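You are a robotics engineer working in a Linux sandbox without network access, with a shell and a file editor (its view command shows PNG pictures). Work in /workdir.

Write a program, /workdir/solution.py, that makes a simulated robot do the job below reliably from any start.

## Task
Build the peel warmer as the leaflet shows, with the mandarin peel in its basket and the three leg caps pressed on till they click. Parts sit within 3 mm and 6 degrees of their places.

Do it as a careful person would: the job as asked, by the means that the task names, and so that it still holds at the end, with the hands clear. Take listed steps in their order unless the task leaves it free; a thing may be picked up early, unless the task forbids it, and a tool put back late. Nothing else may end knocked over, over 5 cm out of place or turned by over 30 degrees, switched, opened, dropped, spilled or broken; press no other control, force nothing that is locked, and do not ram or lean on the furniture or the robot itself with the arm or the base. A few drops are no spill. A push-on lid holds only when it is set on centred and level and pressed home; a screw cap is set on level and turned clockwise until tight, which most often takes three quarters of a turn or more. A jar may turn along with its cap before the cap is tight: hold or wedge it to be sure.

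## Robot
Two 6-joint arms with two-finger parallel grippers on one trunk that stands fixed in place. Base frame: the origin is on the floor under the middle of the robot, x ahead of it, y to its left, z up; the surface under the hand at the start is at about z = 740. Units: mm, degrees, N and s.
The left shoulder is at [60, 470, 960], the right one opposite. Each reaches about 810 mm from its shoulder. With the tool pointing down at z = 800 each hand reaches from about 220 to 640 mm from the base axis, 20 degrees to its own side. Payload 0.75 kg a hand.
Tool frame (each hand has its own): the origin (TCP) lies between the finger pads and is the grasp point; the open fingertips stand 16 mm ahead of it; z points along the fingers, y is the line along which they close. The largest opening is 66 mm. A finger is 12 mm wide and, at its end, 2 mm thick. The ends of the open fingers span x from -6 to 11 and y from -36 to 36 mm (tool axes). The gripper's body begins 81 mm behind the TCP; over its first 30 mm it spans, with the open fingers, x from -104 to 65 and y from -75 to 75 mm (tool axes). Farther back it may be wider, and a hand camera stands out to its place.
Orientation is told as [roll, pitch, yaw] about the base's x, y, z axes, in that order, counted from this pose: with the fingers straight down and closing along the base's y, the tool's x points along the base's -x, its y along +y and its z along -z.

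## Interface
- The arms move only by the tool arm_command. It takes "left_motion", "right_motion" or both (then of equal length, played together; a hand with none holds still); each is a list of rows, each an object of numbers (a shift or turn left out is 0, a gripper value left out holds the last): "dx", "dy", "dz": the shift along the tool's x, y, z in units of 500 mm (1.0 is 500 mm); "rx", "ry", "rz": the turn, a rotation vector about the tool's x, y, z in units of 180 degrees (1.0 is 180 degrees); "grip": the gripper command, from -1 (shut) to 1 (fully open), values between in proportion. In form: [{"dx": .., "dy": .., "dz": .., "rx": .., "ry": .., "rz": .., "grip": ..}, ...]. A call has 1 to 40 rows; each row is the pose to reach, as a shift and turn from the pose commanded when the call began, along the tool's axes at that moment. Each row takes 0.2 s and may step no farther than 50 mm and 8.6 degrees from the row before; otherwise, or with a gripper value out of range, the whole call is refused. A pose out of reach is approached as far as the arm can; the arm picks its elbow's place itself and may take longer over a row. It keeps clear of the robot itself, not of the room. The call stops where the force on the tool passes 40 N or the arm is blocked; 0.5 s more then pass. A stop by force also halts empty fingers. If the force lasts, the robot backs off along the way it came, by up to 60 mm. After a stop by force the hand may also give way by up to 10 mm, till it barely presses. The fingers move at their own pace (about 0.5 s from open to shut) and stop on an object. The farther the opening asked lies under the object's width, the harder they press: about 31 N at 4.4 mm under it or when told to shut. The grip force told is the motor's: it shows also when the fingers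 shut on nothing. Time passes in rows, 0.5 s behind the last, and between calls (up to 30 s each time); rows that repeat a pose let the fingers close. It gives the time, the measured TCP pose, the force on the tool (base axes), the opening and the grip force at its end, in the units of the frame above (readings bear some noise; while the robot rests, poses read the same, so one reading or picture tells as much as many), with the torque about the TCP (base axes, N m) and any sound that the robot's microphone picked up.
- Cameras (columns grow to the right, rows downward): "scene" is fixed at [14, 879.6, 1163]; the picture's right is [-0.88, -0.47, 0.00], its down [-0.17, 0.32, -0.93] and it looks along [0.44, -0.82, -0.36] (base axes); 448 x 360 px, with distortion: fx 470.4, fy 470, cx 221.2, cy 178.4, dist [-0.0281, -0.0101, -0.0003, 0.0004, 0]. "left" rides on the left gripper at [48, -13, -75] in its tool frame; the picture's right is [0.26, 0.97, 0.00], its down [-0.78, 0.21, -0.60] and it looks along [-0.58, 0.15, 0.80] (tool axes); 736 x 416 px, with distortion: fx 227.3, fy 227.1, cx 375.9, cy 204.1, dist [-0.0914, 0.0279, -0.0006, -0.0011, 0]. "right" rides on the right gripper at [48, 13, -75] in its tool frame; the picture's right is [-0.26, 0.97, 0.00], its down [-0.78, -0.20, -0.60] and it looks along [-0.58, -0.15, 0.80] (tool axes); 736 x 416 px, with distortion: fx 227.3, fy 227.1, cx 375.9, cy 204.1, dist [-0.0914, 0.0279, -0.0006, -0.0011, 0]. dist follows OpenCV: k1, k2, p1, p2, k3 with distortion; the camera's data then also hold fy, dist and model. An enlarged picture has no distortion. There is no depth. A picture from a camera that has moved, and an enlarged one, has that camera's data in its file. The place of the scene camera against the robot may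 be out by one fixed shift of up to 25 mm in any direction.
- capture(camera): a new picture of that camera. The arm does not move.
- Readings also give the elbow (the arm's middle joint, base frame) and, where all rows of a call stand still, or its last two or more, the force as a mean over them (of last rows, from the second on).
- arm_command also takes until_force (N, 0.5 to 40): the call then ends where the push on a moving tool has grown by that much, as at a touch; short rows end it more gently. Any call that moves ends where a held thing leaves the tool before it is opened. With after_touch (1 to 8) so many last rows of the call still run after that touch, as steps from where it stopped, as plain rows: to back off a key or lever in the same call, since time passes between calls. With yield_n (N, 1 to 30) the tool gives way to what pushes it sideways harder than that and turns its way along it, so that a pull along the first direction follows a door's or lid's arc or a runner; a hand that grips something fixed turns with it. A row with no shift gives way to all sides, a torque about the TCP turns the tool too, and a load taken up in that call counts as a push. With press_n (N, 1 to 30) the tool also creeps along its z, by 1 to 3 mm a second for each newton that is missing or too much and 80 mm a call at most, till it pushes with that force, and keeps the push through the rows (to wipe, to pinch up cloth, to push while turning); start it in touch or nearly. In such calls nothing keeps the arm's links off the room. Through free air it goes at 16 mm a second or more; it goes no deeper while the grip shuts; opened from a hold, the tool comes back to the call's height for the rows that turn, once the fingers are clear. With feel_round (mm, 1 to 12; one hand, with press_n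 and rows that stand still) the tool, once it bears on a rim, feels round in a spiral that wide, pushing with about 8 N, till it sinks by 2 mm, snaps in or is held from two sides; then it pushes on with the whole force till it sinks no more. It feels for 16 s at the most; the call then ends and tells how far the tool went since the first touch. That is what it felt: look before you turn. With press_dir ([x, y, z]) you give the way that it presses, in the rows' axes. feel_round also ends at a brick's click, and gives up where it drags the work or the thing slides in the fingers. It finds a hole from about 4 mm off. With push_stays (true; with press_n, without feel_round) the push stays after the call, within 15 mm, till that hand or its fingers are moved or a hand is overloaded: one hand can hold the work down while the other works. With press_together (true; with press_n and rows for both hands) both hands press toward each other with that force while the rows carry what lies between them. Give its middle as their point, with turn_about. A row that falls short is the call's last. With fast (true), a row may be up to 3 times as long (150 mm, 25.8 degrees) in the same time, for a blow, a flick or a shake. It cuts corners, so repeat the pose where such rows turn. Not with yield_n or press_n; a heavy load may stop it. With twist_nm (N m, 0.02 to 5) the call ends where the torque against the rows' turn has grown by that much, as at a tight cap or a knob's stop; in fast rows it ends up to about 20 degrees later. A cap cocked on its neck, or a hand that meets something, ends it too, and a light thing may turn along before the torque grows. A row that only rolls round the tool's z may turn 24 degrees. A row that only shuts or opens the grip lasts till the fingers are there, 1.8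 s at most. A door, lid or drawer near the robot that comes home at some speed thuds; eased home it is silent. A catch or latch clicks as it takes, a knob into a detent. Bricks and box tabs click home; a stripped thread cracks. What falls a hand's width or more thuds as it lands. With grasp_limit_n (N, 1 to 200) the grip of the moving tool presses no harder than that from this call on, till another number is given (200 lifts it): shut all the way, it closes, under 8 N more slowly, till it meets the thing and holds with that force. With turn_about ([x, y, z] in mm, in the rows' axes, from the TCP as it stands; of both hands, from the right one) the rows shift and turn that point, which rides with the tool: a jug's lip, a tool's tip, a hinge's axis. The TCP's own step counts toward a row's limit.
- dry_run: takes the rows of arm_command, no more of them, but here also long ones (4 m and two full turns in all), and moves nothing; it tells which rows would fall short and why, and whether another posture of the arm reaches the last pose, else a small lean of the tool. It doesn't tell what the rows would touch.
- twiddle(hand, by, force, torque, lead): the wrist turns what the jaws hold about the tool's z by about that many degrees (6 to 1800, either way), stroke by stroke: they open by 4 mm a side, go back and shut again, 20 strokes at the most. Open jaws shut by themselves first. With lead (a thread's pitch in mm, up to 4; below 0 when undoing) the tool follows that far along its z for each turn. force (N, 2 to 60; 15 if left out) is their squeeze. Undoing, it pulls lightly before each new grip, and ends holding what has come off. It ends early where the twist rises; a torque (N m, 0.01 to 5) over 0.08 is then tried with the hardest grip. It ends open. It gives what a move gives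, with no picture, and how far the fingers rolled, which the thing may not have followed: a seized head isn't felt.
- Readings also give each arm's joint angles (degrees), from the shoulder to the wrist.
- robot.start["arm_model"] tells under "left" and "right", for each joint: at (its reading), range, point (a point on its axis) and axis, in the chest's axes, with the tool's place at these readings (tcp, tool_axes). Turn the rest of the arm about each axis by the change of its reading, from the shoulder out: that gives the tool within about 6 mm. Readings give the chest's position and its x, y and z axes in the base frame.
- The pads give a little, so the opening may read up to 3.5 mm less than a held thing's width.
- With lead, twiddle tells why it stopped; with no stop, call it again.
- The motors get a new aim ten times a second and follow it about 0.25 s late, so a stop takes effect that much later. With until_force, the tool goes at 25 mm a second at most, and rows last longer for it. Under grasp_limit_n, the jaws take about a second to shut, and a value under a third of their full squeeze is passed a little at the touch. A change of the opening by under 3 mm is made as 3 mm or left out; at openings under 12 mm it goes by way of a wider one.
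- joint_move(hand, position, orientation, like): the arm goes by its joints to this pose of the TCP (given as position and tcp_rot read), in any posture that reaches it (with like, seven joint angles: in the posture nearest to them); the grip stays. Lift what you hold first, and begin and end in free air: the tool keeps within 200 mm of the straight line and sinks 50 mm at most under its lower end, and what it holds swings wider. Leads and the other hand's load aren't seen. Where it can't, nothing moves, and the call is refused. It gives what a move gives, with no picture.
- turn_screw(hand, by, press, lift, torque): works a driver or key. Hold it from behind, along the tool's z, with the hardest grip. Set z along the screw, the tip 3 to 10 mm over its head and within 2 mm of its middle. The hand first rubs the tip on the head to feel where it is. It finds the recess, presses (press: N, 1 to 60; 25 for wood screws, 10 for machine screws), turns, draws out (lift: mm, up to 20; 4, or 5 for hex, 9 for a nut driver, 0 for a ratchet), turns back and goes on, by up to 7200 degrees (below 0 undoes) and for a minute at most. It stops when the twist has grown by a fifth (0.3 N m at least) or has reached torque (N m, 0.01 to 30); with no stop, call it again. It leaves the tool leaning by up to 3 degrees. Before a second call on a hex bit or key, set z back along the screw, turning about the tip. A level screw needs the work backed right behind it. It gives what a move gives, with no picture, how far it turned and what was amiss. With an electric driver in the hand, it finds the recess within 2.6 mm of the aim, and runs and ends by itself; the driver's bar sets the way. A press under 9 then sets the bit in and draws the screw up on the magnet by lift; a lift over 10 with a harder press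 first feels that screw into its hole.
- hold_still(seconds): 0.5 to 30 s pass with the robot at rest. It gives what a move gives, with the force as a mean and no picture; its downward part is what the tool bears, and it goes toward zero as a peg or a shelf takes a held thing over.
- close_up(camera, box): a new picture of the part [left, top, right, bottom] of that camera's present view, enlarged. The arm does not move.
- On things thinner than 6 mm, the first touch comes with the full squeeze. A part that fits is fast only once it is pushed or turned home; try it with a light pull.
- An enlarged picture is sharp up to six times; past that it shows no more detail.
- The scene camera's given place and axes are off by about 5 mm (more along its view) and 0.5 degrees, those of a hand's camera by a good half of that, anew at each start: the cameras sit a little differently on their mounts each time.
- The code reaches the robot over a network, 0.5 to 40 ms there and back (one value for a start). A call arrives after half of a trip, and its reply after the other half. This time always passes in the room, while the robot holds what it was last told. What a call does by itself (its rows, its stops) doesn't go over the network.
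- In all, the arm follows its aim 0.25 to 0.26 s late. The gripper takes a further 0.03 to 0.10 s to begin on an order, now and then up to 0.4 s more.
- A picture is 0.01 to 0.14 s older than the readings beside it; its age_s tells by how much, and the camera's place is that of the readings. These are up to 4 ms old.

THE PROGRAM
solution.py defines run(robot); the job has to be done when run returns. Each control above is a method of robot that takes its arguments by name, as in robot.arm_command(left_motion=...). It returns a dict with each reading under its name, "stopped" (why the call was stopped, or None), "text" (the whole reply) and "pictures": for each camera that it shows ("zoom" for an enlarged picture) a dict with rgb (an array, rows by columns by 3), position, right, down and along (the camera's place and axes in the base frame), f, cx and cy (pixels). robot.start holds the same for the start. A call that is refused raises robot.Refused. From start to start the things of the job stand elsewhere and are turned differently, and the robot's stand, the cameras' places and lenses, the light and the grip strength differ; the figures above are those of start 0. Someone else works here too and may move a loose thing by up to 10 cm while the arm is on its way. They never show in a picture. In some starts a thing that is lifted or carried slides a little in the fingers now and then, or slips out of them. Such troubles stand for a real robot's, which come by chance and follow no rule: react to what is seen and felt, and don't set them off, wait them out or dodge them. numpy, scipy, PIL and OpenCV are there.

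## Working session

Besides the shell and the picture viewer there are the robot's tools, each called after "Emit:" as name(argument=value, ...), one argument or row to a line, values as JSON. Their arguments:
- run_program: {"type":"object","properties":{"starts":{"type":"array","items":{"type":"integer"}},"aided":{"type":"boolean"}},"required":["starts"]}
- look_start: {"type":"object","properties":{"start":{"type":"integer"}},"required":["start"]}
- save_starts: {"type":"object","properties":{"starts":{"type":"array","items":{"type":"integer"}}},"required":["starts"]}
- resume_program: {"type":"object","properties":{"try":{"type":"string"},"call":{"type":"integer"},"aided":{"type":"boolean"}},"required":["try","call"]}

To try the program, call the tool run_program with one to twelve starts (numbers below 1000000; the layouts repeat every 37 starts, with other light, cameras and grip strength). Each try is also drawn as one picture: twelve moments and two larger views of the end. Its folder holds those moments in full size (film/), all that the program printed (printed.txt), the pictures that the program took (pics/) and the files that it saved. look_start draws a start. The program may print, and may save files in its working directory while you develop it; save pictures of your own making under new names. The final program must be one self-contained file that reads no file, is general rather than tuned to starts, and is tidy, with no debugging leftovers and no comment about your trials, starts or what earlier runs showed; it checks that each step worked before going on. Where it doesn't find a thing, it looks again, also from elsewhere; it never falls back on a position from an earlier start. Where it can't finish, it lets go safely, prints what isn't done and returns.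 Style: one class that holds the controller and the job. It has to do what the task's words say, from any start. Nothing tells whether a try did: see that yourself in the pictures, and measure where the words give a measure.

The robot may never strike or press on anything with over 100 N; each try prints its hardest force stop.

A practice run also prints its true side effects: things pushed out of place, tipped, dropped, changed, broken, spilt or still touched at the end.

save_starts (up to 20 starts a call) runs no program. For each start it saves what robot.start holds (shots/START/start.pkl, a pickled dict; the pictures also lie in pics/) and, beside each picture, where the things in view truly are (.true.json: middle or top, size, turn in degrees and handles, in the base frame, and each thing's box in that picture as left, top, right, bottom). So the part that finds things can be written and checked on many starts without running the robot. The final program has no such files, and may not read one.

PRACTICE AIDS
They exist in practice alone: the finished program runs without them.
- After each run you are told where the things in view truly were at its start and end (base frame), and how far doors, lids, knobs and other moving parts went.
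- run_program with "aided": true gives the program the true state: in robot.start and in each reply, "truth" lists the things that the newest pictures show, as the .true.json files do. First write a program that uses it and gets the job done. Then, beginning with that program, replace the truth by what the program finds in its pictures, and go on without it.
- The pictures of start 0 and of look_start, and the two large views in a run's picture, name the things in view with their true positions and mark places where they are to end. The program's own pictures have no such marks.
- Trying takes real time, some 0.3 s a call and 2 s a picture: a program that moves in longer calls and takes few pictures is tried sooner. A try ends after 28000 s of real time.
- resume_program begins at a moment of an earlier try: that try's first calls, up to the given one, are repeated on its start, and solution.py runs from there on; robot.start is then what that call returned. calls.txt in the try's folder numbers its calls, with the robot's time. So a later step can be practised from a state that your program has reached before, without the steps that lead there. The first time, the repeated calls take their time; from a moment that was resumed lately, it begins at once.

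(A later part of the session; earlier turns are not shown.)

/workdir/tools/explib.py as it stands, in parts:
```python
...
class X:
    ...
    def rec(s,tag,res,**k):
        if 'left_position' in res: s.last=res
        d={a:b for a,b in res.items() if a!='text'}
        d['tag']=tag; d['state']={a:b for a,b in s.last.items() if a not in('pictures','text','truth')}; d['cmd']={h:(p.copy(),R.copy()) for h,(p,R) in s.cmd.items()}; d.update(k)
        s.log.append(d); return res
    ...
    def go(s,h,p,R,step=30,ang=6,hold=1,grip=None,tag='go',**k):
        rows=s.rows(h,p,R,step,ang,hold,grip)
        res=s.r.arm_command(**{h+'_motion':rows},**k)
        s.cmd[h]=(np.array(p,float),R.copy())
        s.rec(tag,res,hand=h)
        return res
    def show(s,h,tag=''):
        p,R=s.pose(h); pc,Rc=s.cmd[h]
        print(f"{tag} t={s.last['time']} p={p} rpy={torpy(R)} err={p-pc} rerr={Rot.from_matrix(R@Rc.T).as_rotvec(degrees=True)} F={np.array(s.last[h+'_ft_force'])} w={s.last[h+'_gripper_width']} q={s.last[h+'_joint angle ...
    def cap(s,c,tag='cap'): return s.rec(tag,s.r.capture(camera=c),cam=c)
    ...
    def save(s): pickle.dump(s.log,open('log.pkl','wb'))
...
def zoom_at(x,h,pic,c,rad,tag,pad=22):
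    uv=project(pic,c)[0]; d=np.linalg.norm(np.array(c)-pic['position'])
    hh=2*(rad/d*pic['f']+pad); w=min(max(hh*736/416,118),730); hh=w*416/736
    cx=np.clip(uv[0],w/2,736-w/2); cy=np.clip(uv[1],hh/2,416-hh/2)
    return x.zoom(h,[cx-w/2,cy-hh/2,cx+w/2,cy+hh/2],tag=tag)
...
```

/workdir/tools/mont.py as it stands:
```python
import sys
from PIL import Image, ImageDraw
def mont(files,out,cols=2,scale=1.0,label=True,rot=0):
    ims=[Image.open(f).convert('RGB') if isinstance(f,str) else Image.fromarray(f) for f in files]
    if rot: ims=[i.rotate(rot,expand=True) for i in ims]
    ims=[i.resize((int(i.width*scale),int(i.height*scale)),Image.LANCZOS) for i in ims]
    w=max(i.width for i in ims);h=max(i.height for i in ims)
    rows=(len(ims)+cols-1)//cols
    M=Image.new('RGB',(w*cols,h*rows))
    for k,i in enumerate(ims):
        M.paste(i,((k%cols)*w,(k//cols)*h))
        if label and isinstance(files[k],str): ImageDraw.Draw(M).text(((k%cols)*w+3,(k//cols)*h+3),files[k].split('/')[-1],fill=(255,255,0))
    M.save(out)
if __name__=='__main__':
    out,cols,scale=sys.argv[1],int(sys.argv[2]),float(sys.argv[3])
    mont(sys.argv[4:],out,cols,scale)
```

View /workdir/scratch/a.png

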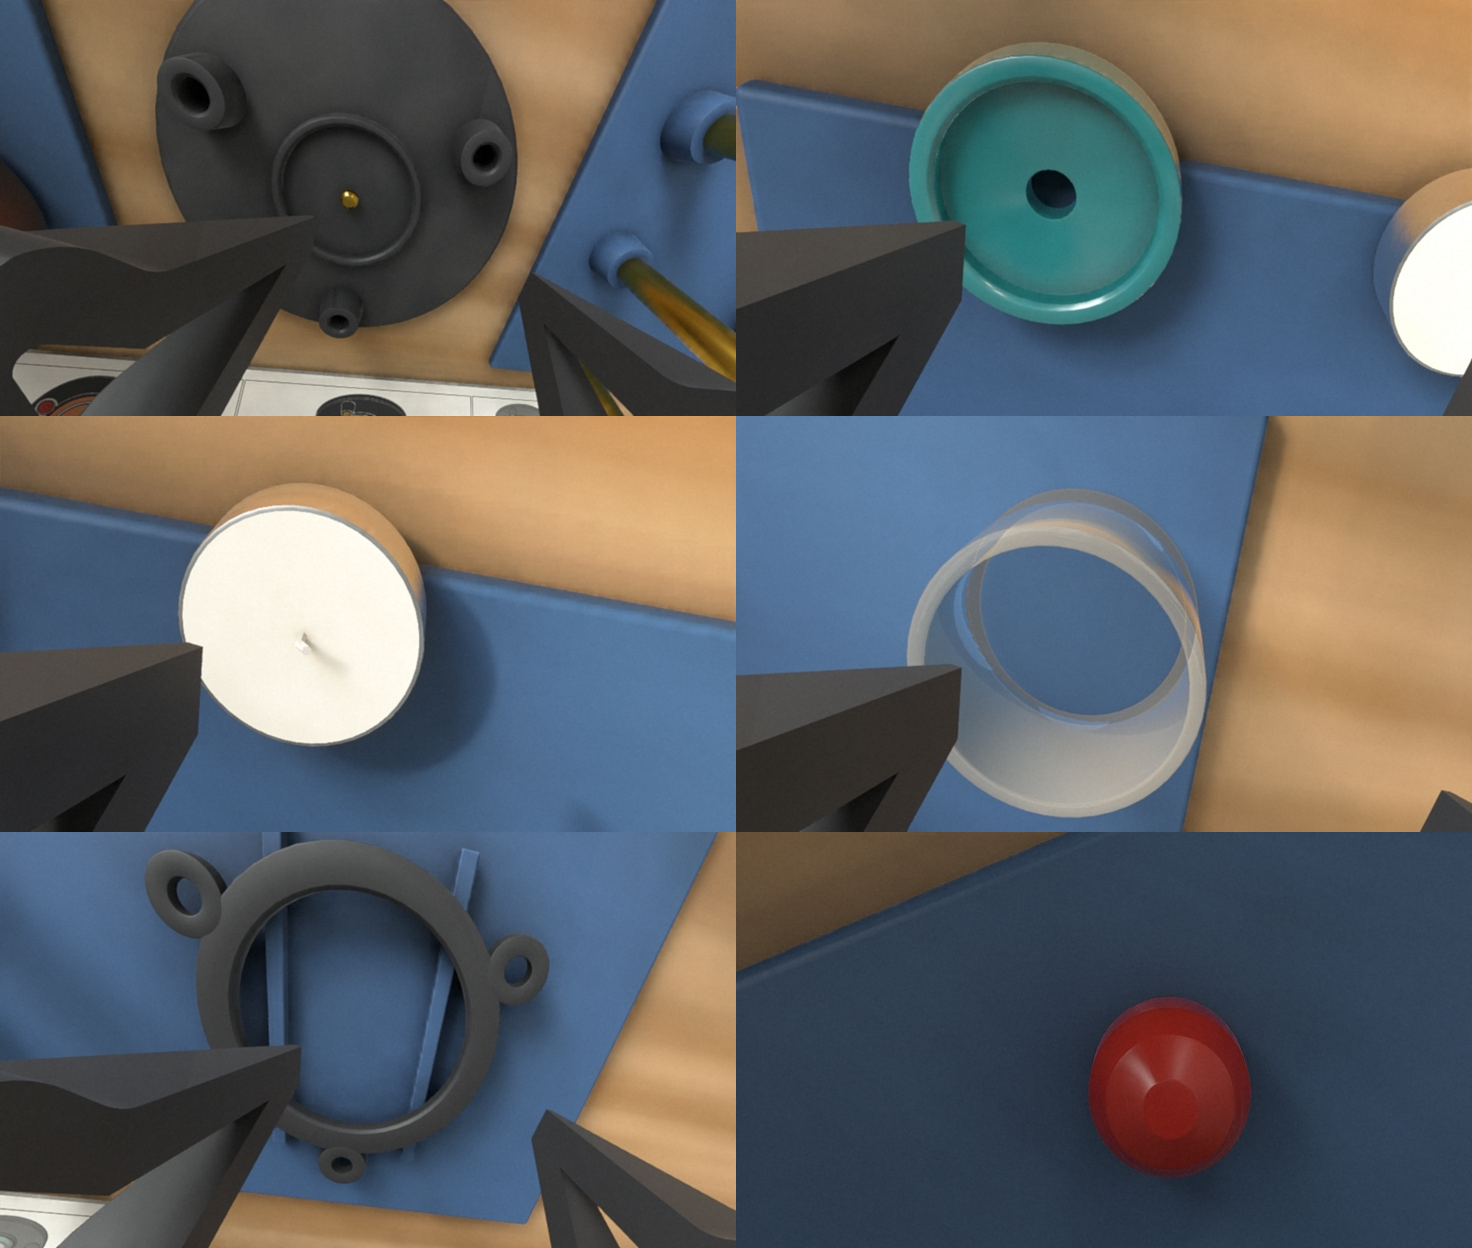

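View /workdir/scratch/b.png

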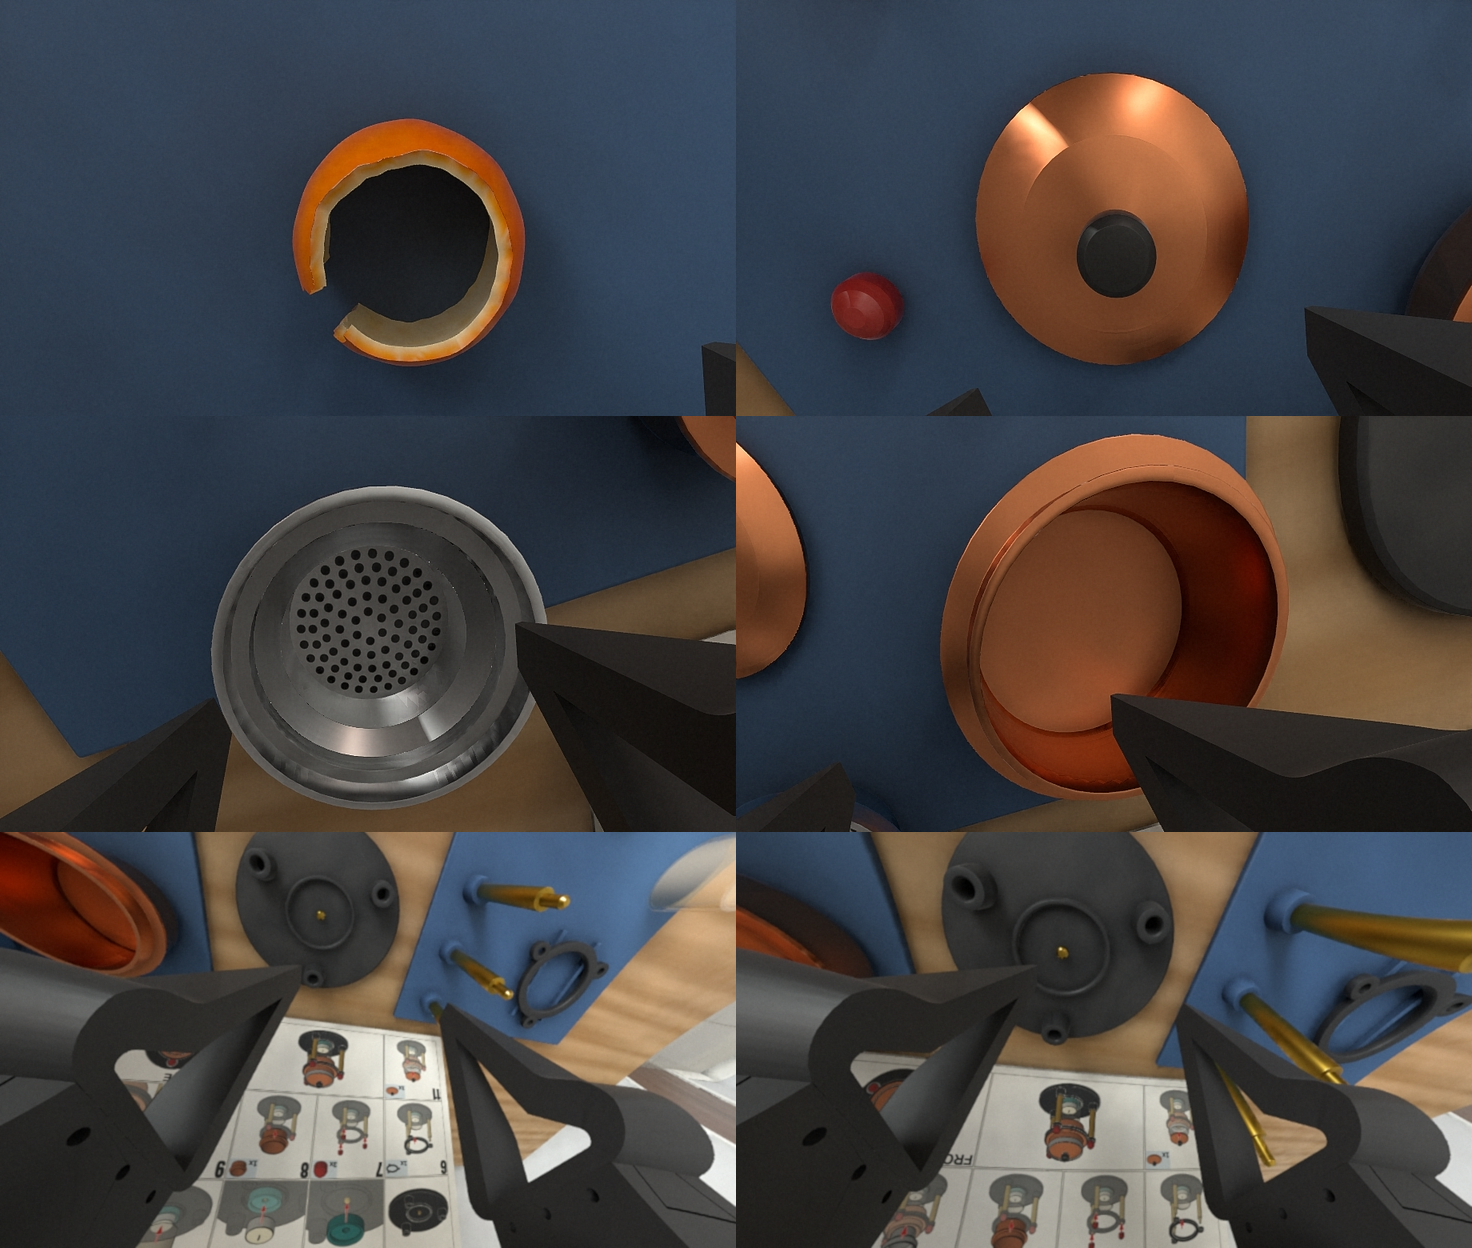

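```bash
cd /workdir; python3 - <<'E'
import pickle,sys
sys.path.insert(0,'tools')
from mont import mont
S=[pickle.load(open(f'shots/{s}/start.pkl','rb')) for s in range(37)]
mont([d['pictures']['scene']['rgb'] for d in S[1:21]],'scratch/a.png',5,0.8)
mont([d['pictures']['scene']['rgb'] for d in S[21:]],'scratch/b.png',4,0.8)
import numpy as np
for s in range(37):
    p=S[s]['pictures']
    print(s,[(c,p[c]['rgb'].shape[:2],p[c]['f'],p[c]['cx'],p[c]['cy']) for c in p], p['left']['dist'][:2]) if s<8 else 0
import json
for s in range(37):
    for c in ['scene','left','right']:
        for t in json.load(open(f'shots/{s}/pics/000_{c}.true.json'))['things']:
            if c=='scene' and t['tilt']>0: print(s,t['name'],t['tilt'],t['centre'],t['size'],t['foot_top_z'])
E
```

```text
0 [('scene', (360, 448), 470.4, 221.2, 178.4), ('right', (416, 736), 227.3, 375.9, 204.1), ('left', (416, 736), 227.3, 375.9, 204.1)] [-0.0914  0.0279]
1 [('scene', (360, 448), 470.4, 221.2, 178.4), ('right', (416, 736), 227.3, 375.9, 204.1), ('left', (416, 736), 227.3, 375.9, 204.1)] [-0.0914  0.0279]
2 [('scene', (360, 448), 431.2, 221.2, 178.4), ('right', (416, 736), 227.3, 375.9, 204.1), ('left', (416, 736), 227.3, 375.9, 204.1)] [-0.0914  0.0279]
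3 [('scene', (360, 448), 470.4, 221.2, 178.4), ('right', (416, 736), 227.3, 375.9, 204.1), ('left', (416, 736), 227.3, 375.9, 204.1)] [-0.0914  0.0279]
4 [('scene', (360, 448), 470.4, 221.2, 178.4), ('right', (416, 736), 227.3, 375.9, 204.1), ('left', (416, 736), 227.3, 375.9, 204.1)] [-0.0914  0.0279]
5 [('scene', (360, 448), 423.2, 221.2, 178.4), ('right', (416, 736), 227.3, 375.9, 204.1), ('left', (416, 736), 227.3, 375.9, 204.1)] [-0.0914  0.0279]
6 [('scene', (360, 448), 470.4, 221.2, 178.4), ('right', (416, 736), 227.3, 375.9, 204.1), ('left', (416, 736), 227.3, 375.9, 204.1)] [-0.0914  0.0279]
7 [('scene', (360, 448), 470.4, 221.2, 178.4), ('right', (416, 736), 227.3, 375.9, 204.1), ('left', (416, 736), 227.3, 375.9, 204.1)] [-0.0914  0.0279]
1 mandarin peel 20 [340.0, -348.0, 755.0] [36.0, 36.0, 20.0] [738.0, 771.0]
2 steeping basket 10 [651.0, -383.0, 769.0] [86.0, 86.0, 49.0] [736.0, 802.0]
2 leg cap 89 [421.0, -501.0, 749.0] [18.0, 18.0, 18.0] [736.0, 761.0]
3 tealight holder 14 [330.0, 307.0, 752.0] [48.0, 47.0, 12.0] [740.0, 764.0]
4 tealight holder 15 [332.0, 160.0, 752.0] [48.0, 47.0, 12.0] [738.0, 766.0]
5 tealight holder 14 [341.0, 165.0, 752.0] [48.0, 47.0, 12.0] [740.0, 763.0]
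5 glass chimney 15 [304.0, 475.0, 773.0] [58.0, 58.0, 52.0] [737.0, 808.0]
5 leg cap 180 [393.0, -16.0, 749.0] [18.0, 18.0, 18.0] [740.0, 758.0]
6 tealight 26 [286.0, 154.0, 755.0] [38.0, 38.0, 16.0] [739.0, 771.0]
6 steeping basket 11 [599.0, -292.0, 769.0] [86.0, 86.0, 49.0] [735.0, 804.0]
7 glass chimney 15 [280.0, 418.0, 772.0] [58.0, 58.0, 52.0] [737.0, 807.0]
7 leg cap 87 [329.0, -387.0, 749.0] [18.0, 18.0, 18.0] [737.0, 761.0]
7 leg cap 116 [276.0, -66.0, 749.0] [18.0, 18.0, 18.0] [734.0, 764.0]
8 steeping basket 14 [541.0, -332.0, 771.0] [86.0, 86.0, 49.0] [733.0, 808.0]
8 leg cap 22 [273.0, -465.0, 751.0] [18.0, 18.0, 18.0] [739.0, 763.0]
9 tealight holder 17 [309.0, 120.0, 753.0] [48.0, 47.0, 12.0] [737.0, 768.0]
9 mandarin peel 23 [282.0, -190.0, 755.0] [36.0, 36.0, 20.0] [736.0, 774.0]
10 tealight 27 [381.0, 486.0, 756.0] [38.0, 38.0, 16.0] [740.0, 771.0]
10 steeping basket 13 [592.0, -221.0, 770.0] [86.0, 86.0, 49.0] [735.0, 806.0]
12 tealight holder 16 [339.0, 169.0, 752.0] [48.0, 47.0, 12.0] [737.0, 767.0]
12 tealight 22 [284.0, 457.0, 754.0] [38.0, 38.0, 16.0] [739.0, 770.0]
14 tealight holder 14 [329.0, 139.0, 751.0] [48.0, 47.0, 12.0] [738.0, 765.0]
14 tealight 23 [335.0, 236.0, 755.0] [38.0, 38.0, 16.0] [737.0, 772.0]
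15 tealight 22 [284.0, 421.0, 754.0] [38.0, 38.0, 16.0] [737.0, 771.0]
16 copper lid 11 [380.0, -414.0, 763.0] [79.0, 79.0, 33.0] [737.0, 789.0]
17 tealight holder 15 [331.0, 197.0, 752.0] [48.0, 47.0, 12.0] [739.0, 764.0]
17 leg cap 89 [321.0, -369.0, 749.0] [18.0, 18.0, 18.0] [736.0, 761.0]
19 steeping basket 14 [591.0, -460.0, 771.0] [86.0, 86.0, 49.0] [735.0, 806.0]
20 glass chimney 13 [327.0, 246.0, 772.0] [58.0, 58.0, 52.0] [739.0, 805.0]
21 steeping basket 11 [647.0, -290.0, 770.0] [86.0, 86.0, 49.0] [734.0, 805.0]
22 tealight 24 [294.0, 180.0, 755.0] [38.0, 38.0, 16.0] [737.0, 773.0]
23 copper lid 11 [383.0, -256.0, 763.0] [79.0, 79.0, 33.0] [739.0, 788.0]
23 leg cap 90 [410.0, -128.0, 749.0] [18.0, 18.0, 18.0] [738.0, 759.0]
25 tealight holder 14 [281.0, 164.0, 752.0] [48.0, 47.0, 12.0] [738.0, 766.0]
25 mandarin peel 27 [387.0, -412.0, 756.0] [36.0, 36.0, 20.0] [735.0, 776.0]
26 tealight holder 14 [330.0, 429.0, 752.0] [48.0, 47.0, 12.0] [739.0, 764.0]
26 glass chimney 14 [329.0, 296.0, 772.0] [58.0, 58.0, 52.0] [737.0, 807.0]
27 tealight holder 19 [374.0, 115.0, 753.0] [48.0, 47.0, 12.0] [738.0, 768.0]
27 mandarin peel 21 [331.0, -311.0, 755.0] [36.0, 36.0, 20.0] [738.0, 771.0]
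29 leg cap 90 [378.0, -176.0, 749.0] [18.0, 18.0, 18.0] [738.0, 759.0]
29 leg cap 89 [512.0, -557.0, 749.0] [18.0, 18.0, 18.0] [736.0, 761.0]
30 leg cap 87 [251.0, -200.0, 749.0] [18.0, 18.0, 18.0] [739.0, 758.0]
32 tealight 19 [286.0, 253.0, 754.0] [38.0, 38.0, 16.0] [740.0, 767.0]
32 glass chimney 13 [280.0, 411.0, 772.0] [58.0, 58.0, 52.0] [737.0, 806.0]
33 copper lid 10 [294.0, -468.0, 763.0] [79.0, 79.0, 33.0] [738.0, 787.0]
34 mandarin peel 22 [336.0, -372.0, 755.0] [36.0, 36.0, 20.0] [739.0, 771.0]
35 steeping basket 11 [649.0, -258.0, 769.0] [86.0, 86.0, 49.0] [737.0, 802.0]
36 steeping basket 11 [598.0, -289.0, 769.0] [86.0, 86.0, 49.0] [734.0, 805.0]
```

View /workdir/scratch/a.png

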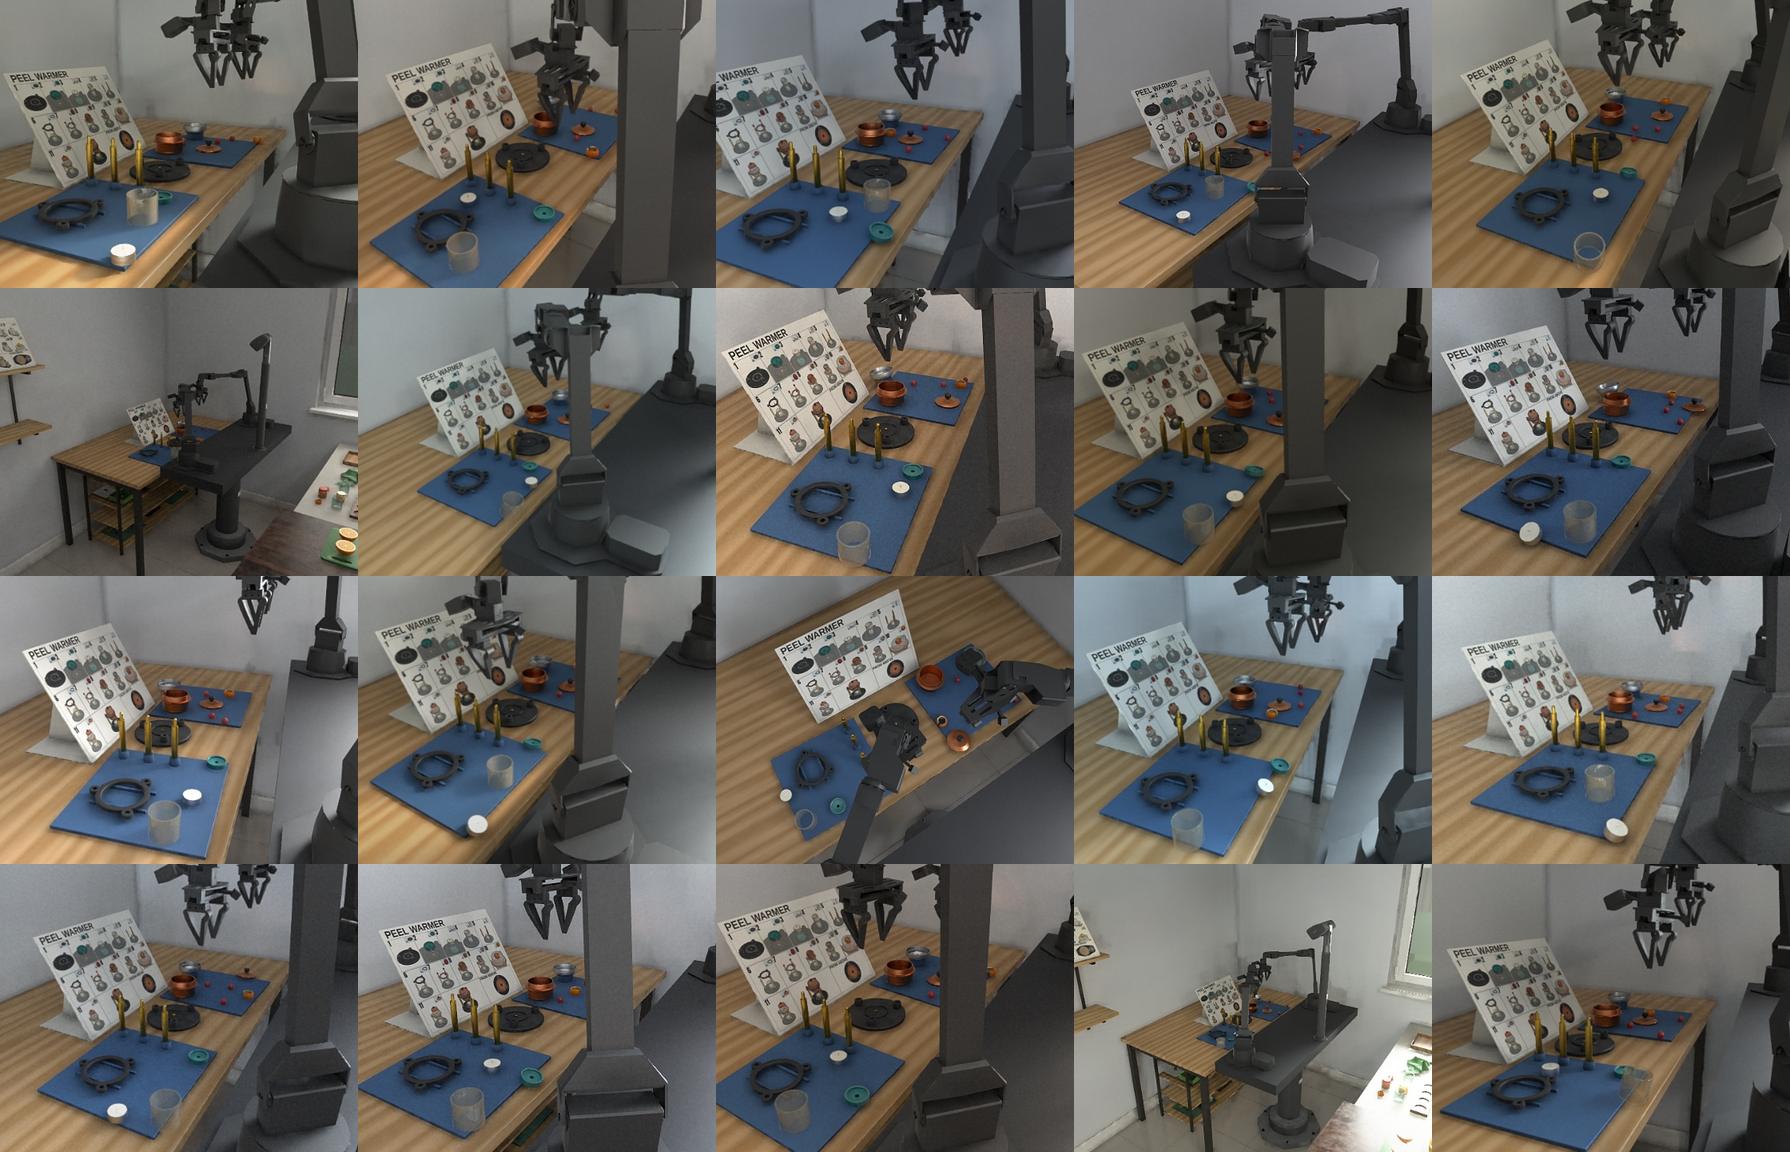

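```bash
cd /workdir; cat > tools/truth.py <<'E'
import json,pickle
def truth(s):
    T=[];seen=set()
    for c in ['scene','left','right']:
        for t in json.load(open(f'/workdir/shots/{s}/pics/000_{c}.true.json'))['things']:
            k=(t['name'],tuple(t['centre']))
            if k in seen: continue
            seen.add(k); T.append(t)
    return T
E
python3 - <<'E'
import sys; sys.path.insert(0,'tools')
from truth import truth
import numpy as np, collections
R=collections.defaultdict(list)
for s in range(37):
    T=truth(s)
    o=[f"{t['name'].split()[-1]}:{t['tilt']}" for t in T if t['tilt']>0 and 'leaflet' not in t['name']]
    print(s,' '.join(o),end=' | ')
    b=[t for t in T if t['name']=='peel warmer base'][0]
    for t in T: R[t['name']].append(t['centre'][:2]+[t['centre'][0]-b['centre'][0],t['centre'][1]-b['centre'][1]])
print()
for k,v in R.items():
    v=np.array(v); print(k,len(v),v.min(0),v.max(0))
print([t for t in truth(22) if 'basket' in t['name'] or 'board' in t['name'] or 'leaf' in t['name']])
print([t for t in truth(28) if 'basket' in t['name'] or 'board' in t['name'] or 'leaf' in t['name']])
E
python3 - <<'E'
import pickle,sys
sys.path.insert(0,'/workdir/tools')
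L=pickle.load(open('/workdir/runs/006_start0/log.pkl','rb'))
seen=set()
for d in L:
    for t in d.get('truth',[]):
        if t['name'] not in seen: seen.add(t['name']); print(t) if 'leaf' in t['name'] or 'board' in t['name'] else 0
print(seen)
E
```

```text
0  | 1 peel:20 | 2 basket:10 cap:89 | 3 holder:14 | 4 holder:15 | 5 holder:14 chimney:15 cap:180 | 6 tealight:26 basket:11 | 7 chimney:15 cap:87 cap:116 | 8 basket:14 cap:22 | 9 holder:17 peel:23 | 10 tealight:27 basket:13 | 11  | 12 holder:16 tealight:22 | 13  | 14 holder:14 tealight:23 | 15 tealight:22 | 16 lid:11 | 17 holder:15 cap:89 | 18  | 19 basket:14 | 20 chimney:13 | 21 basket:11 | 22 tealight:24 | 23 lid:11 cap:90 | 24  | 25 holder:14 peel:27 | 26 holder:14 chimney:14 | 27 holder:19 peel:21 | 28  | 29 cap:90 cap:89 | 30 cap:87 | 31  | 32 tealight:19 chimney:13 | 33 lid:10 | 34 peel:22 | 35 basket:11 | 36 basket:11 | 
peel warmer base 37 [410. -87.   0.   0.] [588.  72.   0.   0.]
tealight holder 37 [ 281.  110. -204.  100.] [452. 430.   0. 427.]
tealight 37 [ 284.  127. -201.  130.] [548. 486.  16. 429.]
glass chimney 37 [ 280.  214. -220.  154.] [414. 475. -74. 421.]
brass leg 111 [367.  58. -98. 139.] [645. 234. 141. 214.]
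pot ring 37 [436. 219. -27. 299.] [589. 394.  85. 372.]
copper pot 37 [ 460. -271.    9. -239.] [ 610.  -88.  112. -160.]
steeping basket 37 [ 518. -485.   22. -403.] [ 675. -221.  167. -278.]
mandarin peel 36 [ 279. -497. -216. -437.] [ 529. -102.   75. -117.]
copper lid 37 [ 292. -468. -205. -434.] [ 507. -123.   12. -141.]
leg cap 111 [ 251. -557. -215. -470.] [554. -16.  54. -81.]
peel warmer parts board 38 [ 385. -350.  -80. -300.] [535. 330.  26. 307.]
[{'name': 'steeping basket', 'centre': [616.0, -326.0, 764.0], 'size': [86.0, 86.0, 49.0], 'yaw': -37.0, 'tilt': 0, 'foot_top_z': [740.0, 789.0], 'box': [216, 128, 227, 143]}, {'name': 'peel warmer parts board', 'centre': [443.0, 281.0, 753.0], 'size': [310.0, 290.0, 26.0], 'yaw': -90.0, 'tilt': 0, 'foot_top_z': [740.0, 766.0], 'box': [68, 188, 232, 274]}]
[{'name': 'steeping basket', 'centre': [675.0, -396.0, 764.0], 'size': [86.0, 86.0, 49.0], 'yaw': -23.0, 'tilt': 0, 'foot_top_z': [740.0, 789.0], 'box': [164, 127, 193, 149]}, {'name': 'peel warmer parts board', 'centre': [485.0, 230.0, 753.0], 'size': [310.0, 290.0, 26.0], 'yaw': -90.0, 'tilt': 0, 'foot_top_z': [740.0, 766.0], 'box': [-2, 204, 239, 326]}]
{'name': 'peel warmer parts board', 'centre': [435.0, -200.0, 744.0], 'size': [310.0, 290.0, 8.0], 'yaw': -90.0, 'tilt': 0, 'foot_top_z': [740.0, 748.0]}
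{'name': 'peel warmer leaflet', 'centre': [703.0, 50.0, 873.0], 'size': [420.0, 193.0, 265.0], 'yaw': -89.0, 'tilt': 0, 'foot_top_z': [740.0, 1005.0]}
{'steeping basket', 'pot ring', 'copper lid', 'peel warmer parts board', 'leg cap', 'peel warmer leaflet', 'brass leg', 'tealight holder', 'copper pot', 'glass chimney', 'mandarin peel', 'peel warmer base', 'tealight'}
```

```bash
cd /workdir; cat > tools/kin.py <<'E'
import numpy as np
from scipy.spatial.transform import Rotation as Rot
R0=np.diag([-1.,1.,-1.])
def rpy(r): return Rot.from_euler('xyz',r,degrees=True).as_matrix()@R0
def rotv(v): return Rot.from_rotvec(v).as_matrix()
def logr(R): return Rot.from_matrix(R).as_rotvec()
IDX=[0,1,3,4,5,6]
class Kin:
    def __init__(s,start,h):
        m=start['arm_model'][h]; c=np.array(start['chest position'])
        s.q0=np.radians(np.array(m['at'])[IDX]); s.pt=np.array(m['point'])[IDX]+c
        s.ax=np.array(m['axis'])[IDX]; s.ax/=np.linalg.norm(s.ax,axis=1)[:,None]
        s.p=np.array(m['tcp'])+c; s.R=Rot.from_matrix(np.array(m['tool_axes']).T).as_matrix()
    def fk(s,q,jac=False):
        R=np.eye(3);t=np.zeros(3);A=[];P=[]
        for i in range(6):
            A.append(R@s.ax[i]);P.append(R@s.pt[i]+t)
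            Ri=rotv(s.ax[i]*(q[i]-s.q0[i])); t=t+R@(s.pt[i]-Ri@s.pt[i]); R=R@Ri
        p=R@s.p+t; R=R@s.R
        if not jac: return p,R
        A=np.array(A);P=np.array(P)
        return p,R,np.vstack([np.cross(A,p-P).T,A.T]),P
    def ik(s,p,R,q):
        q=np.array(q,float)
        for i in range(30):
            pp,RR,J,_=s.fk(q,True); e=np.r_[p-pp,logr(R@RR.T)]
            q+=np.linalg.solve(J,e)
            if np.abs(e).max()<1e-6: break
        return q
E
python3 - <<'E'
import sys,pickle; sys.path.insert(0,'tools')
from kin import *
np.set_printoptions(precision=2,suppress=True,linewidth=200)
st=pickle.load(open('shots/0/start.pkl','rb'))
for run in ['006','004']:
  L=pickle.load(open(f'runs/{run}_start0/log.pkl','rb'))
  K={h:Kin(st,h) for h in('left','right')}
  E=[];T=[]
  for k,d in enumerate(L):
    if d['tag']!='go': continue
    h=d['hand']; q=np.radians(np.array(d[h+'_joint angles'])[IDX])
    p,R=np.array(d[h+'_position']),rpy(d[h+'_tcp_rot'])
    qi=K[h].ik(p,R,q); qc=K[h].ik(*d['cmd'][h],q)
    J=K[h].fk(qi,True)[2].copy(); J[:3]/=1000
    tau=J.T@np.r_[d[h+'_ft_force'],d[h+'_torque']]
    E.append(qc-qi);T.append(tau)
    if run=='006' and k%4==0: print(h,'ik-q',np.degrees(qi-q),'cmd-q',np.degrees(qc-qi),'tau',tau)
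  E=np.array(E);T=np.array(T)
  for j in range(6): print(j,np.polyfit(E[:,j],T[:,j],1),np.corrcoef(E[:,j],T[:,j])[0,1].round(2),'band',np.degrees(np.percentile(E[:,j],[0,10,90,100])))
E
```

```text
left ik-q [-0.    0.   -0.01 -0.03 -0.02 -0.06] cmd-q [-0.01 -0.01  0.02 -0.   -0.   -0.01] tau [-0.36 -0.06  0.14 -0.09  0.11  0.03]
left ik-q [ 0.    0.03 -0.03 -0.01  0.05  0.05] cmd-q [ -0.03  10.9  -19.81   0.04   7.78   0.27] tau [-0.05 -0.55 -3.4   0.04 -2.97 -0.02]
left ik-q [-0.    0.07 -0.06 -0.02 -0.02  0.05] cmd-q [-0.13  6.78 -5.25  0.05 -2.09 -0.05] tau [-0.07  0.04 -1.9   0.06 -1.13  0.06]
left ik-q [-0.02 -0.01  0.03  0.05 -0.07 -0.01] cmd-q [ 4.74  5.84 -3.61 -0.85 -3.14  5.28] tau [ 0.03  1.02  0.59  0.05 -0.46 -0.  ]
left ik-q [ 0.02 -0.05  0.01 -0.04 -0.02  0.17] cmd-q [ 2.46  6.83 -7.11 -0.65  0.78  2.95] tau [-0.27 -1.38 -0.63 -0.05  0.21  0.03]
right ik-q [-0.02 -0.02 -0.07 -0.04  0.07  0.1 ] cmd-q [ 0.01 -0.94  0.53 -0.02 -0.44  0.12] tau [ 0.14 -0.61 -3.1  -0.01 -1.79 -0.02]
right ik-q [0.06 0.   0.09 0.05 0.   0.05] cmd-q [ 0.18 -1.37 -0.1  -0.52  0.03  0.43] tau [-0.23  2.09  1.33 -0.13 -0.13  0.02]
right ik-q [ 0.06  0.04 -0.01 -0.02  0.03  0.06] cmd-q [-0.46  2.66 -7.71 -0.56  3.65 -0.33] tau [ 0.51 -1.19 -4.22  0.15 -3.36 -0.03]
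right ik-q [ 0.02 -0.25  0.52  0.03 -0.25  0.03] cmd-q [ 2.83 -6.08 13.78 -0.6  -7.68  2.88] tau [-0.05  0.01  0.58  0.07  1.02 -0.01]
0 [-0.06 -0.04] -0.01 band [-0.59 -0.17  3.07  4.74]
1 [-0.    0.15] -0.0 band [-1767.85    -1.89     8.54    30.25]
2 [ 0.02 -0.36] 0.13 band [ -58.15  -12.8     2.03 3535.49]
3 [-1.15 -0.04] -0.06 band [-0.85 -0.66  0.05  0.1 ]
4 [-0.06 -0.38] -0.26 band [-1768.06    -3.74     5.85    26.62]
5 [-0.15 -0.01] -0.15 band [-0.91 -0.08  3.22  5.28]
0 [-27.8    0.01] -0.27 band [-0.25 -0.21  0.1   0.17]
1 [12.83  0.43] 0.18 band [-1.41 -1.07  0.31  0.36]
2 [-243.22    1.1 ] -0.88 band [-0.52 -0.18  0.72  0.93]
3 [26.56 -0.  ] 0.16 band [-0.05 -0.02  0.07  0.08]
4 [199.1    1.01] 0.55 band [-0.68 -0.58 -0.11  0.11]
5 [-3.51  0.01] -0.36 band [-0.12 -0.07  0.33  0.44]
```

```bash
cd /workdir; python3 - <<'E'
import sys,pickle; sys.path.insert(0,'tools')
from kin import *
np.set_printoptions(precision=1,suppress=True,linewidth=200)
L=pickle.load(open(f'runs/006_start0/log.pkl','rb'))
for d in L:
    if d['tag']!='go': continue
    h=d['hand']; print(h,d['time'],d['cmd'][h][0],np.array(d[h+'_position'])-d['cmd'][h][0],d[h+'_tcp_rot'],d[h+'_ft_force'],d[h+'_torque'],d['stopped'],[k for k in d if not k.startswith(('left_','right_','chest')) and k not in('stopped','time','truth','pictures','tag','state','cmd','hand') and 'allow' not in k])
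E
```

```text
left 1.0 [ 362.5  207.4 1041.8] [ 0.  -0.1  0. ] [0.6, 0.6, -0.2] [0.0, 1.1, -0.1] [-0.08, 0.02, 0.03] None []
left 3.1 [516.  67. 930.] [-23.8  22.6  21. ] [-0.2, -0.3, -0.4] [-5.1, 4.4, -0.8] [-0.13, -0.09, -0.03] None ['left hand out of reach, approached as far as the arm can']
left 4.7 [491.  67. 830.] [-25.1  23.3   7.4] [0.8, 0.8, -0.3] [11.3, -10.4, -2.2] [0.02, 0.13, -0.02] None []
left 6.4 [491.  67. 930.] [-25.6  24.    6.8] [0.9, 0.9, -0.2] [-0.4, 1.1, -3.5] [-0.19, -0.04, -0.01] None []
left 8.7 [337. 232. 930.] [-26.1  21.6  16.1] [0.4, 0.4, -0.1] [4.9, -4.2, 0.1] [0.07, 0.15, 0.06] None []
left 10.6 [312. 232. 805.] [-22.3  22.   22.1] [-0.5, -0.6, -0.2] [0.6, -0.7, 3.1] [0.09, 0.1, -0.03] None []
left 12.4 [312. 232. 930.] [-26.8  25.3  12.5] [0.6, 0.5, -0.2] [0.9, -0.2, -5.1] [-0.08, -0.14, -0.06] None []
left 13.7 [338. 316. 930.] [-25.6  21.4  16. ] [0.0, 0.4, -0.1] [4.9, -3.5, -1.0] [0.08, 0.04, -0.04] None []
left 15.6 [313. 316. 809.] [-21.8  22.   21.9] [-0.5, -0.7, -0.2] [1.0, -0.3, 3.5] [0.13, 0.1, -0.05] None []
left 17.4 [313. 316. 930.] [-27.3  24.3  13.8] [0.2, 0.6, -0.2] [1.2, -0.5, -3.9] [-0.06, -0.19, -0.06] None []
left 19.4 [384. 449. 930.] [-28.1  22.3  18. ] [-0.6, -0.1, -0.1] [-4.2, 0.2, -1.1] [0.06, -0.16, -0.01] None []
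left 20.8 [359. 449. 845.] [-22.9  22.   21.3] [-0.6, -0.5, 0.0] [0.5, 0.9, 2.8] [0.06, 0.18, -0.05] None []
left 22.3 [359. 449. 930.] [-28.5  21.7  12.2] [-0.8, 0.9, -0.2] [1.4, -0.1, -4.5] [-0.04, -0.17, 0.0] None []
left 24.4 [529. 375. 930.] [-28.   22.5  17.4] [-0.7, 0.1, -0.3] [-7.7, 0.9, -0.8] [-0.09, -0.13, 0.0] None []
left 26.3 [504. 375. 808.] [-23.3  21.9  22.2] [-0.6, -0.4, -0.1] [-0.2, 0.6, 3.7] [0.01, 0.16, 0.03] None []
right 27.3 [ 345.8  -68.8 1008. ] [0.  0.5 0.7] [-0.9, 0.5, 0.3] [-0.8, -0.9, -0.5] [0.02, -0.01, -0.01] None []
right 28.9 [ 357. -156.  930.] [ 0.5  0.5 -4.5] [-0.6, 0.6, 0.1] [6.7, 7.5, 1.1] [-0.2, 0.1, 0.02] None []
right 30.7 [ 332. -156.  811.] [3.3 3.  6.5] [0.6, -0.4, 0.3] [0.6, 1.1, 3.6] [-0.22, 0.13, 0.02] None []
right 32.3 [ 332. -156.  930.] [-1.2 -2.6 -9.1] [-0.9, 0.9, 0.3] [0.1, -0.6, -5.0] [0.15, -0.15, 0.0] None []
right 34.1 [ 444. -107.  930.] [-1.  -0.4  2.2] [0.1, 0.0, 0.0] [-9.3, -9.2, -2.4] [0.04, -0.22, 0.01] None []
right 35.7 [ 419. -107.  813.] [2.6 2.4 7.3] [0.6, -0.4, 0.1] [1.1, 0.8, 3.5] [-0.16, 0.09, 0.02] None []
right 37.4 [ 419. -107.  930.] [ -0.3  -0.8 -12.1] [-0.9, 1.1, 0.1] [-0.9, -1.6, -4.3] [0.14, -0.16, 0.01] None []
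right 39.1 [ 487. -229.  930.] [-0.2 -0.7 -8.1] [-0.2, 1.1, -0.2] [11.7, 5.7, -0.4] [-0.18, 0.15, 0.0] None []
right 40.8 [ 462. -229.  826.] [3.2 1.6 6.2] [0.7, -0.4, 0.1] [2.1, 1.0, 3.8] [-0.15, 0.15, 0.05] None []
right 42.4 [ 462. -229.  930.] [ -1.2  -0.4 -11.7] [-0.3, 1.5, 0.1] [-0.3, -0.7, -4.9] [0.08, -0.22, -0.02] None []
right 44.0 [ 605. -232.  930.] [-16.7   1.2  -1.5] [0.3, 0.6, -0.2] [-7.7, -2.8, -0.1] [-0.03, -0.16, -0.05] None ['right hand out of reach, approached as far as the arm can']
right 45.7 [ 580. -232.  842.] [-18.   -1.2 -13.1] [-0.1, 1.5, 0.0] [15.8, 8.4, -1.7] [-0.12, 0.18, 0.03] None []
right 47.1 [ 580. -232.  930.] [-17.7  -0.8 -17.6] [-0.3, 1.9, 0.1] [0.4, -0.4, -5.5] [0.1, -0.19, 0.03] None []
right 48.6 [ 550. -108.  930.] [ -7.2 -38.5   0.3] [0.5, 0.3, 0.2] [-5.2, -3.6, -0.1] [0.21, -0.15, 0.01] None ['right hand out of reach, approached as far as the arm can']
right 50.2 [ 525. -108.  849.] [ -8.  -40.  -11.5] [-0.3, 1.4, 0.0] [13.9, 10.0, -1.9] [-0.06, 0.22, 0.0] None []
```

```bash
cd /workdir; python3 - <<'E'
import sys; sys.path.insert(0,'tools')
from truth import truth
import numpy as np
SL=np.array([60,470]);SR=np.array([60,-470])
for s in range(37):
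    T=truth(s)
    b=[t for t in T if t['name']=='peel warmer base'][0]; c=np.array(b['centre'][:2])
    a=np.radians(b['yaw']+90+np.array([0,120,240])); S=c+63*np.c_[np.cos(a),np.sin(a)]
    d=lambda p,S0: np.linalg.norm(np.array(p)-S0,axis=-1).round().astype(int)
    g=lambda n:[t['centre'][:2] for t in T if n in t['name']]
    print(s,c.astype(int),int(b['yaw']),'L',d(c,SL),d(S,SL),'R',d(c,SR),d(S,SR),'legs',d(g('brass'),SL).max(),'pot',d(g('pot')[-1],SR),'bask',d(g('basket')[0],SR), 'near', d(g('chimney')+g('tealight'),SL).min(), d(g('cap')+g('lid')+g('mandarin'),SR).min())
E
```

```text
0 [476  67] -89 L 579 [625 519 599] R 679 [720 705 617] legs 548 pot 578 bask 558 near 283 367
1 [500  65] -92 L 598 [647 539 613] R 693 [733 719 630] legs 586 pot 617 bask 523 near 286 305
2 [535 -35] -90 L 693 [738 632 714] R 644 [692 661 584] legs 597 pot 564 bask 597 near 364 362
3 [454  60] -86 L 569 [611 507 593] R 660 [703 684 599] legs 593 pot 605 bask 536 near 315 365
4 [535  15] -90 L 658 [705 598 676] R 679 [724 698 618] legs 607 pot 573 bask 508 near 339 332
5 [485  65] -90 L 587 [634 527 605] R 683 [724 709 621] legs 548 pot 578 bask 540 near 244 344
6 [436  24] 92 L 583 [547 646 563] R 621 [583 601 683] legs 573 pot 548 bask 568 near 325 343
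7 [448  71] 3 L 557 [511 548 617] R 666 [716 608 678] legs 548 pot 590 bask 487 near 226 282
8 [410 -40] -95 L 619 [660 556 643] R 554 [592 585 492] legs 561 pot 478 bask 500 near 268 213
9 [476  11] -83 L 619 [658 557 648] R 636 [684 652 576] legs 573 pot 548 bask 531 near 267 317
10 [499  71] -90 L 593 [641 534 610] R 697 [738 722 635] legs 535 pot 575 bask 587 near 250 315
11 [497  17] -97 L 629 [680 571 642] R 654 [692 683 592] legs 564 pot 554 bask 555 near 303 340
12 [482  60] -92 L 588 [636 529 605] R 677 [717 705 615] legs 548 pot 578 bask 551 near 224 317
13 [511 -29] -88 L 673 [715 611 697] R 631 [679 647 571] legs 627 pot 576 bask 502 near 348 296
14 [509  15] -87 L 639 [683 578 662] R 661 [707 679 601] legs 616 pot 592 bask 575 near 356 366
15 [485  13] -94 L 624 [671 564 641] R 643 [683 670 581] legs 573 pot 520 bask 471 near 229 307
16 [471  11] -91 L 616 [661 555 638] R 633 [675 657 571] legs 569 pot 561 bask 536 near 240 325
17 [535 -35] -90 L 693 [738 632 714] R 644 [692 661 584] legs 629 pot 565 bask 521 near 311 280
18 [461  61] -95 L 573 [622 514 588] R 665 [701 697 602] legs 538 pot 558 bask 502 near 277 259
19 [485 -85] -90 L 699 [739 637 726] R 573 [622 590 514] legs 635 pot 497 bask 531 near 338 261
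20 [547  23] -93 L 661 [711 602 674] R 693 [736 715 631] legs 616 pot 591 bask 552 near 349 353
21 [545  19] 3 L 662 [619 650 723] R 689 [733 627 710] legs 616 pot 589 bask 614 near 313 313
22 [476   3] -90 L 625 [669 564 648] R 630 [673 653 568] legs 579 pot 548 bask 574 near 270 307
23 [588 -37] -97 L 732 [783 675 742] R 683 [728 703 622] legs 684 pot 609 bask 572 near 374 387
24 [471  60] -96 L 581 [631 522 594] R 671 [706 703 608] legs 548 pot 577 bask 497 near 248 323
25 [412  25] 95 L 567 [535 630 542] R 607 [569 589 669] legs 573 pot 566 bask 522 near 274 287
26 [466  64] 96 L 574 [537 636 555] R 671 [629 655 732] legs 593 pot 603 bask 572 near 273 320
27 [535  15] -90 L 658 [705 598 676] R 679 [724 698 618] legs 606 pot 597 bask 547 near 335 314
28 [508 -24] -90 L 667 [711 605 689] R 632 [678 651 572] legs 642 pot 558 bask 619 near 307 322
29 [528 -87] -84 L 728 [765 665 757] R 605 [658 612 549] legs 665 pot 553 bask 531 near 356 337
30 [466  72] 0 L 569 [526 555 630] R 677 [729 620 688] legs 534 pot 599 bask 517 near 315 284
31 [492  12] -88 L 630 [673 568 652] R 647 [692 668 586] legs 556 pot 548 bask 524 near 284 338
32 [427  60] -178 L 550 [600 564 492] R 645 [595 703 640] legs 556 pot 577 bask 564 near 228 326
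33 [478 -34] -98 L 655 [703 595 671] R 604 [643 632 541] legs 592 pot 545 bask 496 near 260 234
34 [552 -28] -92 L 700 [747 640 717] R 661 [708 679 601] legs 610 pot 576 bask 547 near 336 293
35 [525  65] -3 L 617 [580 596 679] R 709 [759 651 720] legs 584 pot 617 bask 626 near 334 398
36 [484  16] -89 L 621 [665 560 643] R 645 [689 667 584] legs 577 pot 548 bask 568 near 351 280
```

```bash
cd /workdir; cat > tools/exp2.py <<'E'
def lean(az,th,roll=0):
    """tool leaning by th toward azimuth az (tip goes toward az), camera behind"""
    return rotv([0,0,np.radians(az)])@rotv([0,-np.radians(th),0])@R0@rotv([0,0,np.radians(roll)])
SH={'left':np.array([60,470,960.]),'right':np.array([60,-470,960.])}
CAM={'left':np.array([48,-13,-75.]),'right':np.array([48,13,-75.])}
AX={'left':np.array([[.26,.97,0],[-.78,.21,-.6],[-.58,.15,.8]]),'right':np.array([[-.26,.97,0],[-.78,-.2,-.6],[-.58,-.15,.8]])}
def reach(h,p,R): return np.linalg.norm(np.array(p)-200*R[:,2]-SH[h])
def aim(h,R,target,dist,v=100,u=376):
    d=AX[h].T@np.array([(u-376)/227,(v-204)/227,1]); d=R@d/np.linalg.norm(d)
    return np.array(target)-dist*d-R@CAM[h]
def azim(h,p): return np.degrees(np.arctan2(p[1]-SH[h][1],p[0]-SH[h][0]))
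def body_low(p,R):
    P=np.array([[x,y,z] for x in(-104,65) for y in(-75,75) for z in(-81,-111)])
    return (P@R.T+p)[:,2].min()
E
cat tools/explib.py tools/kin.py tools/exp2.py > solution.py; cat >> solution.py <<'E'
def run(robot):
    x=X(robot); rng=np.random.default_rng(1)
    B=np.array([t['centre'] for t in robot.start['truth'] if t['name']=='peel warmer base'][0])
    def shot(h,tag):
        r=x.cap(h,tag=tag); zoom_at(x,h,r['pictures'][h],B,80,tag+'_z',pad=14)
    try:
      x.go('right',[330,-350,1000],rpy([0,0,0]),hold=2)
      for h in('left','right'):
        n=0
        while n<14:
            R=lean(azim(h,B)+rng.uniform(-40,40),rng.uniform(-10,35),rng.uniform(-25,25))
            p=aim(h,R,B,rng.uniform(210,300),v=rng.uniform(80,100))
            if reach(h,p,R)>575 or p[2]<900 or body_low(p,R)<900 or p[0]>540 or abs(p[1])>330 or p[0]<250: continue
            n+=1
            x.go(h,p,R,hold=3); x.show(h,'big'); shot(h,'cal')
            if n in(3,7,11):
                for d in ([0,0,12],[0,0,-12],[12,0,0],[-12,0,0],[0,12,0],[0,-12,0]):
                    p=p+d; x.go(h,p,R,hold=3); x.show(h,'small'); shot(h,'cal')
                for d in np.r_[np.eye(3),-np.eye(3)][[0,3,1,4,2,5]]:
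                    R=R@rotv(np.radians(4)*d); x.go(h,p,R,hold=3); x.show(h,'rot'); shot(h,'cal')
                x.rec('hold',robot.hold_still(seconds=5),hand=h); x.show(h,'hold'); shot(h,'cal')
        x.go(h,[330,350 if h=='left' else -350,1000],rpy([0,0,0]),hold=2)
    finally: x.save()
E
```

```text
(no output)
```

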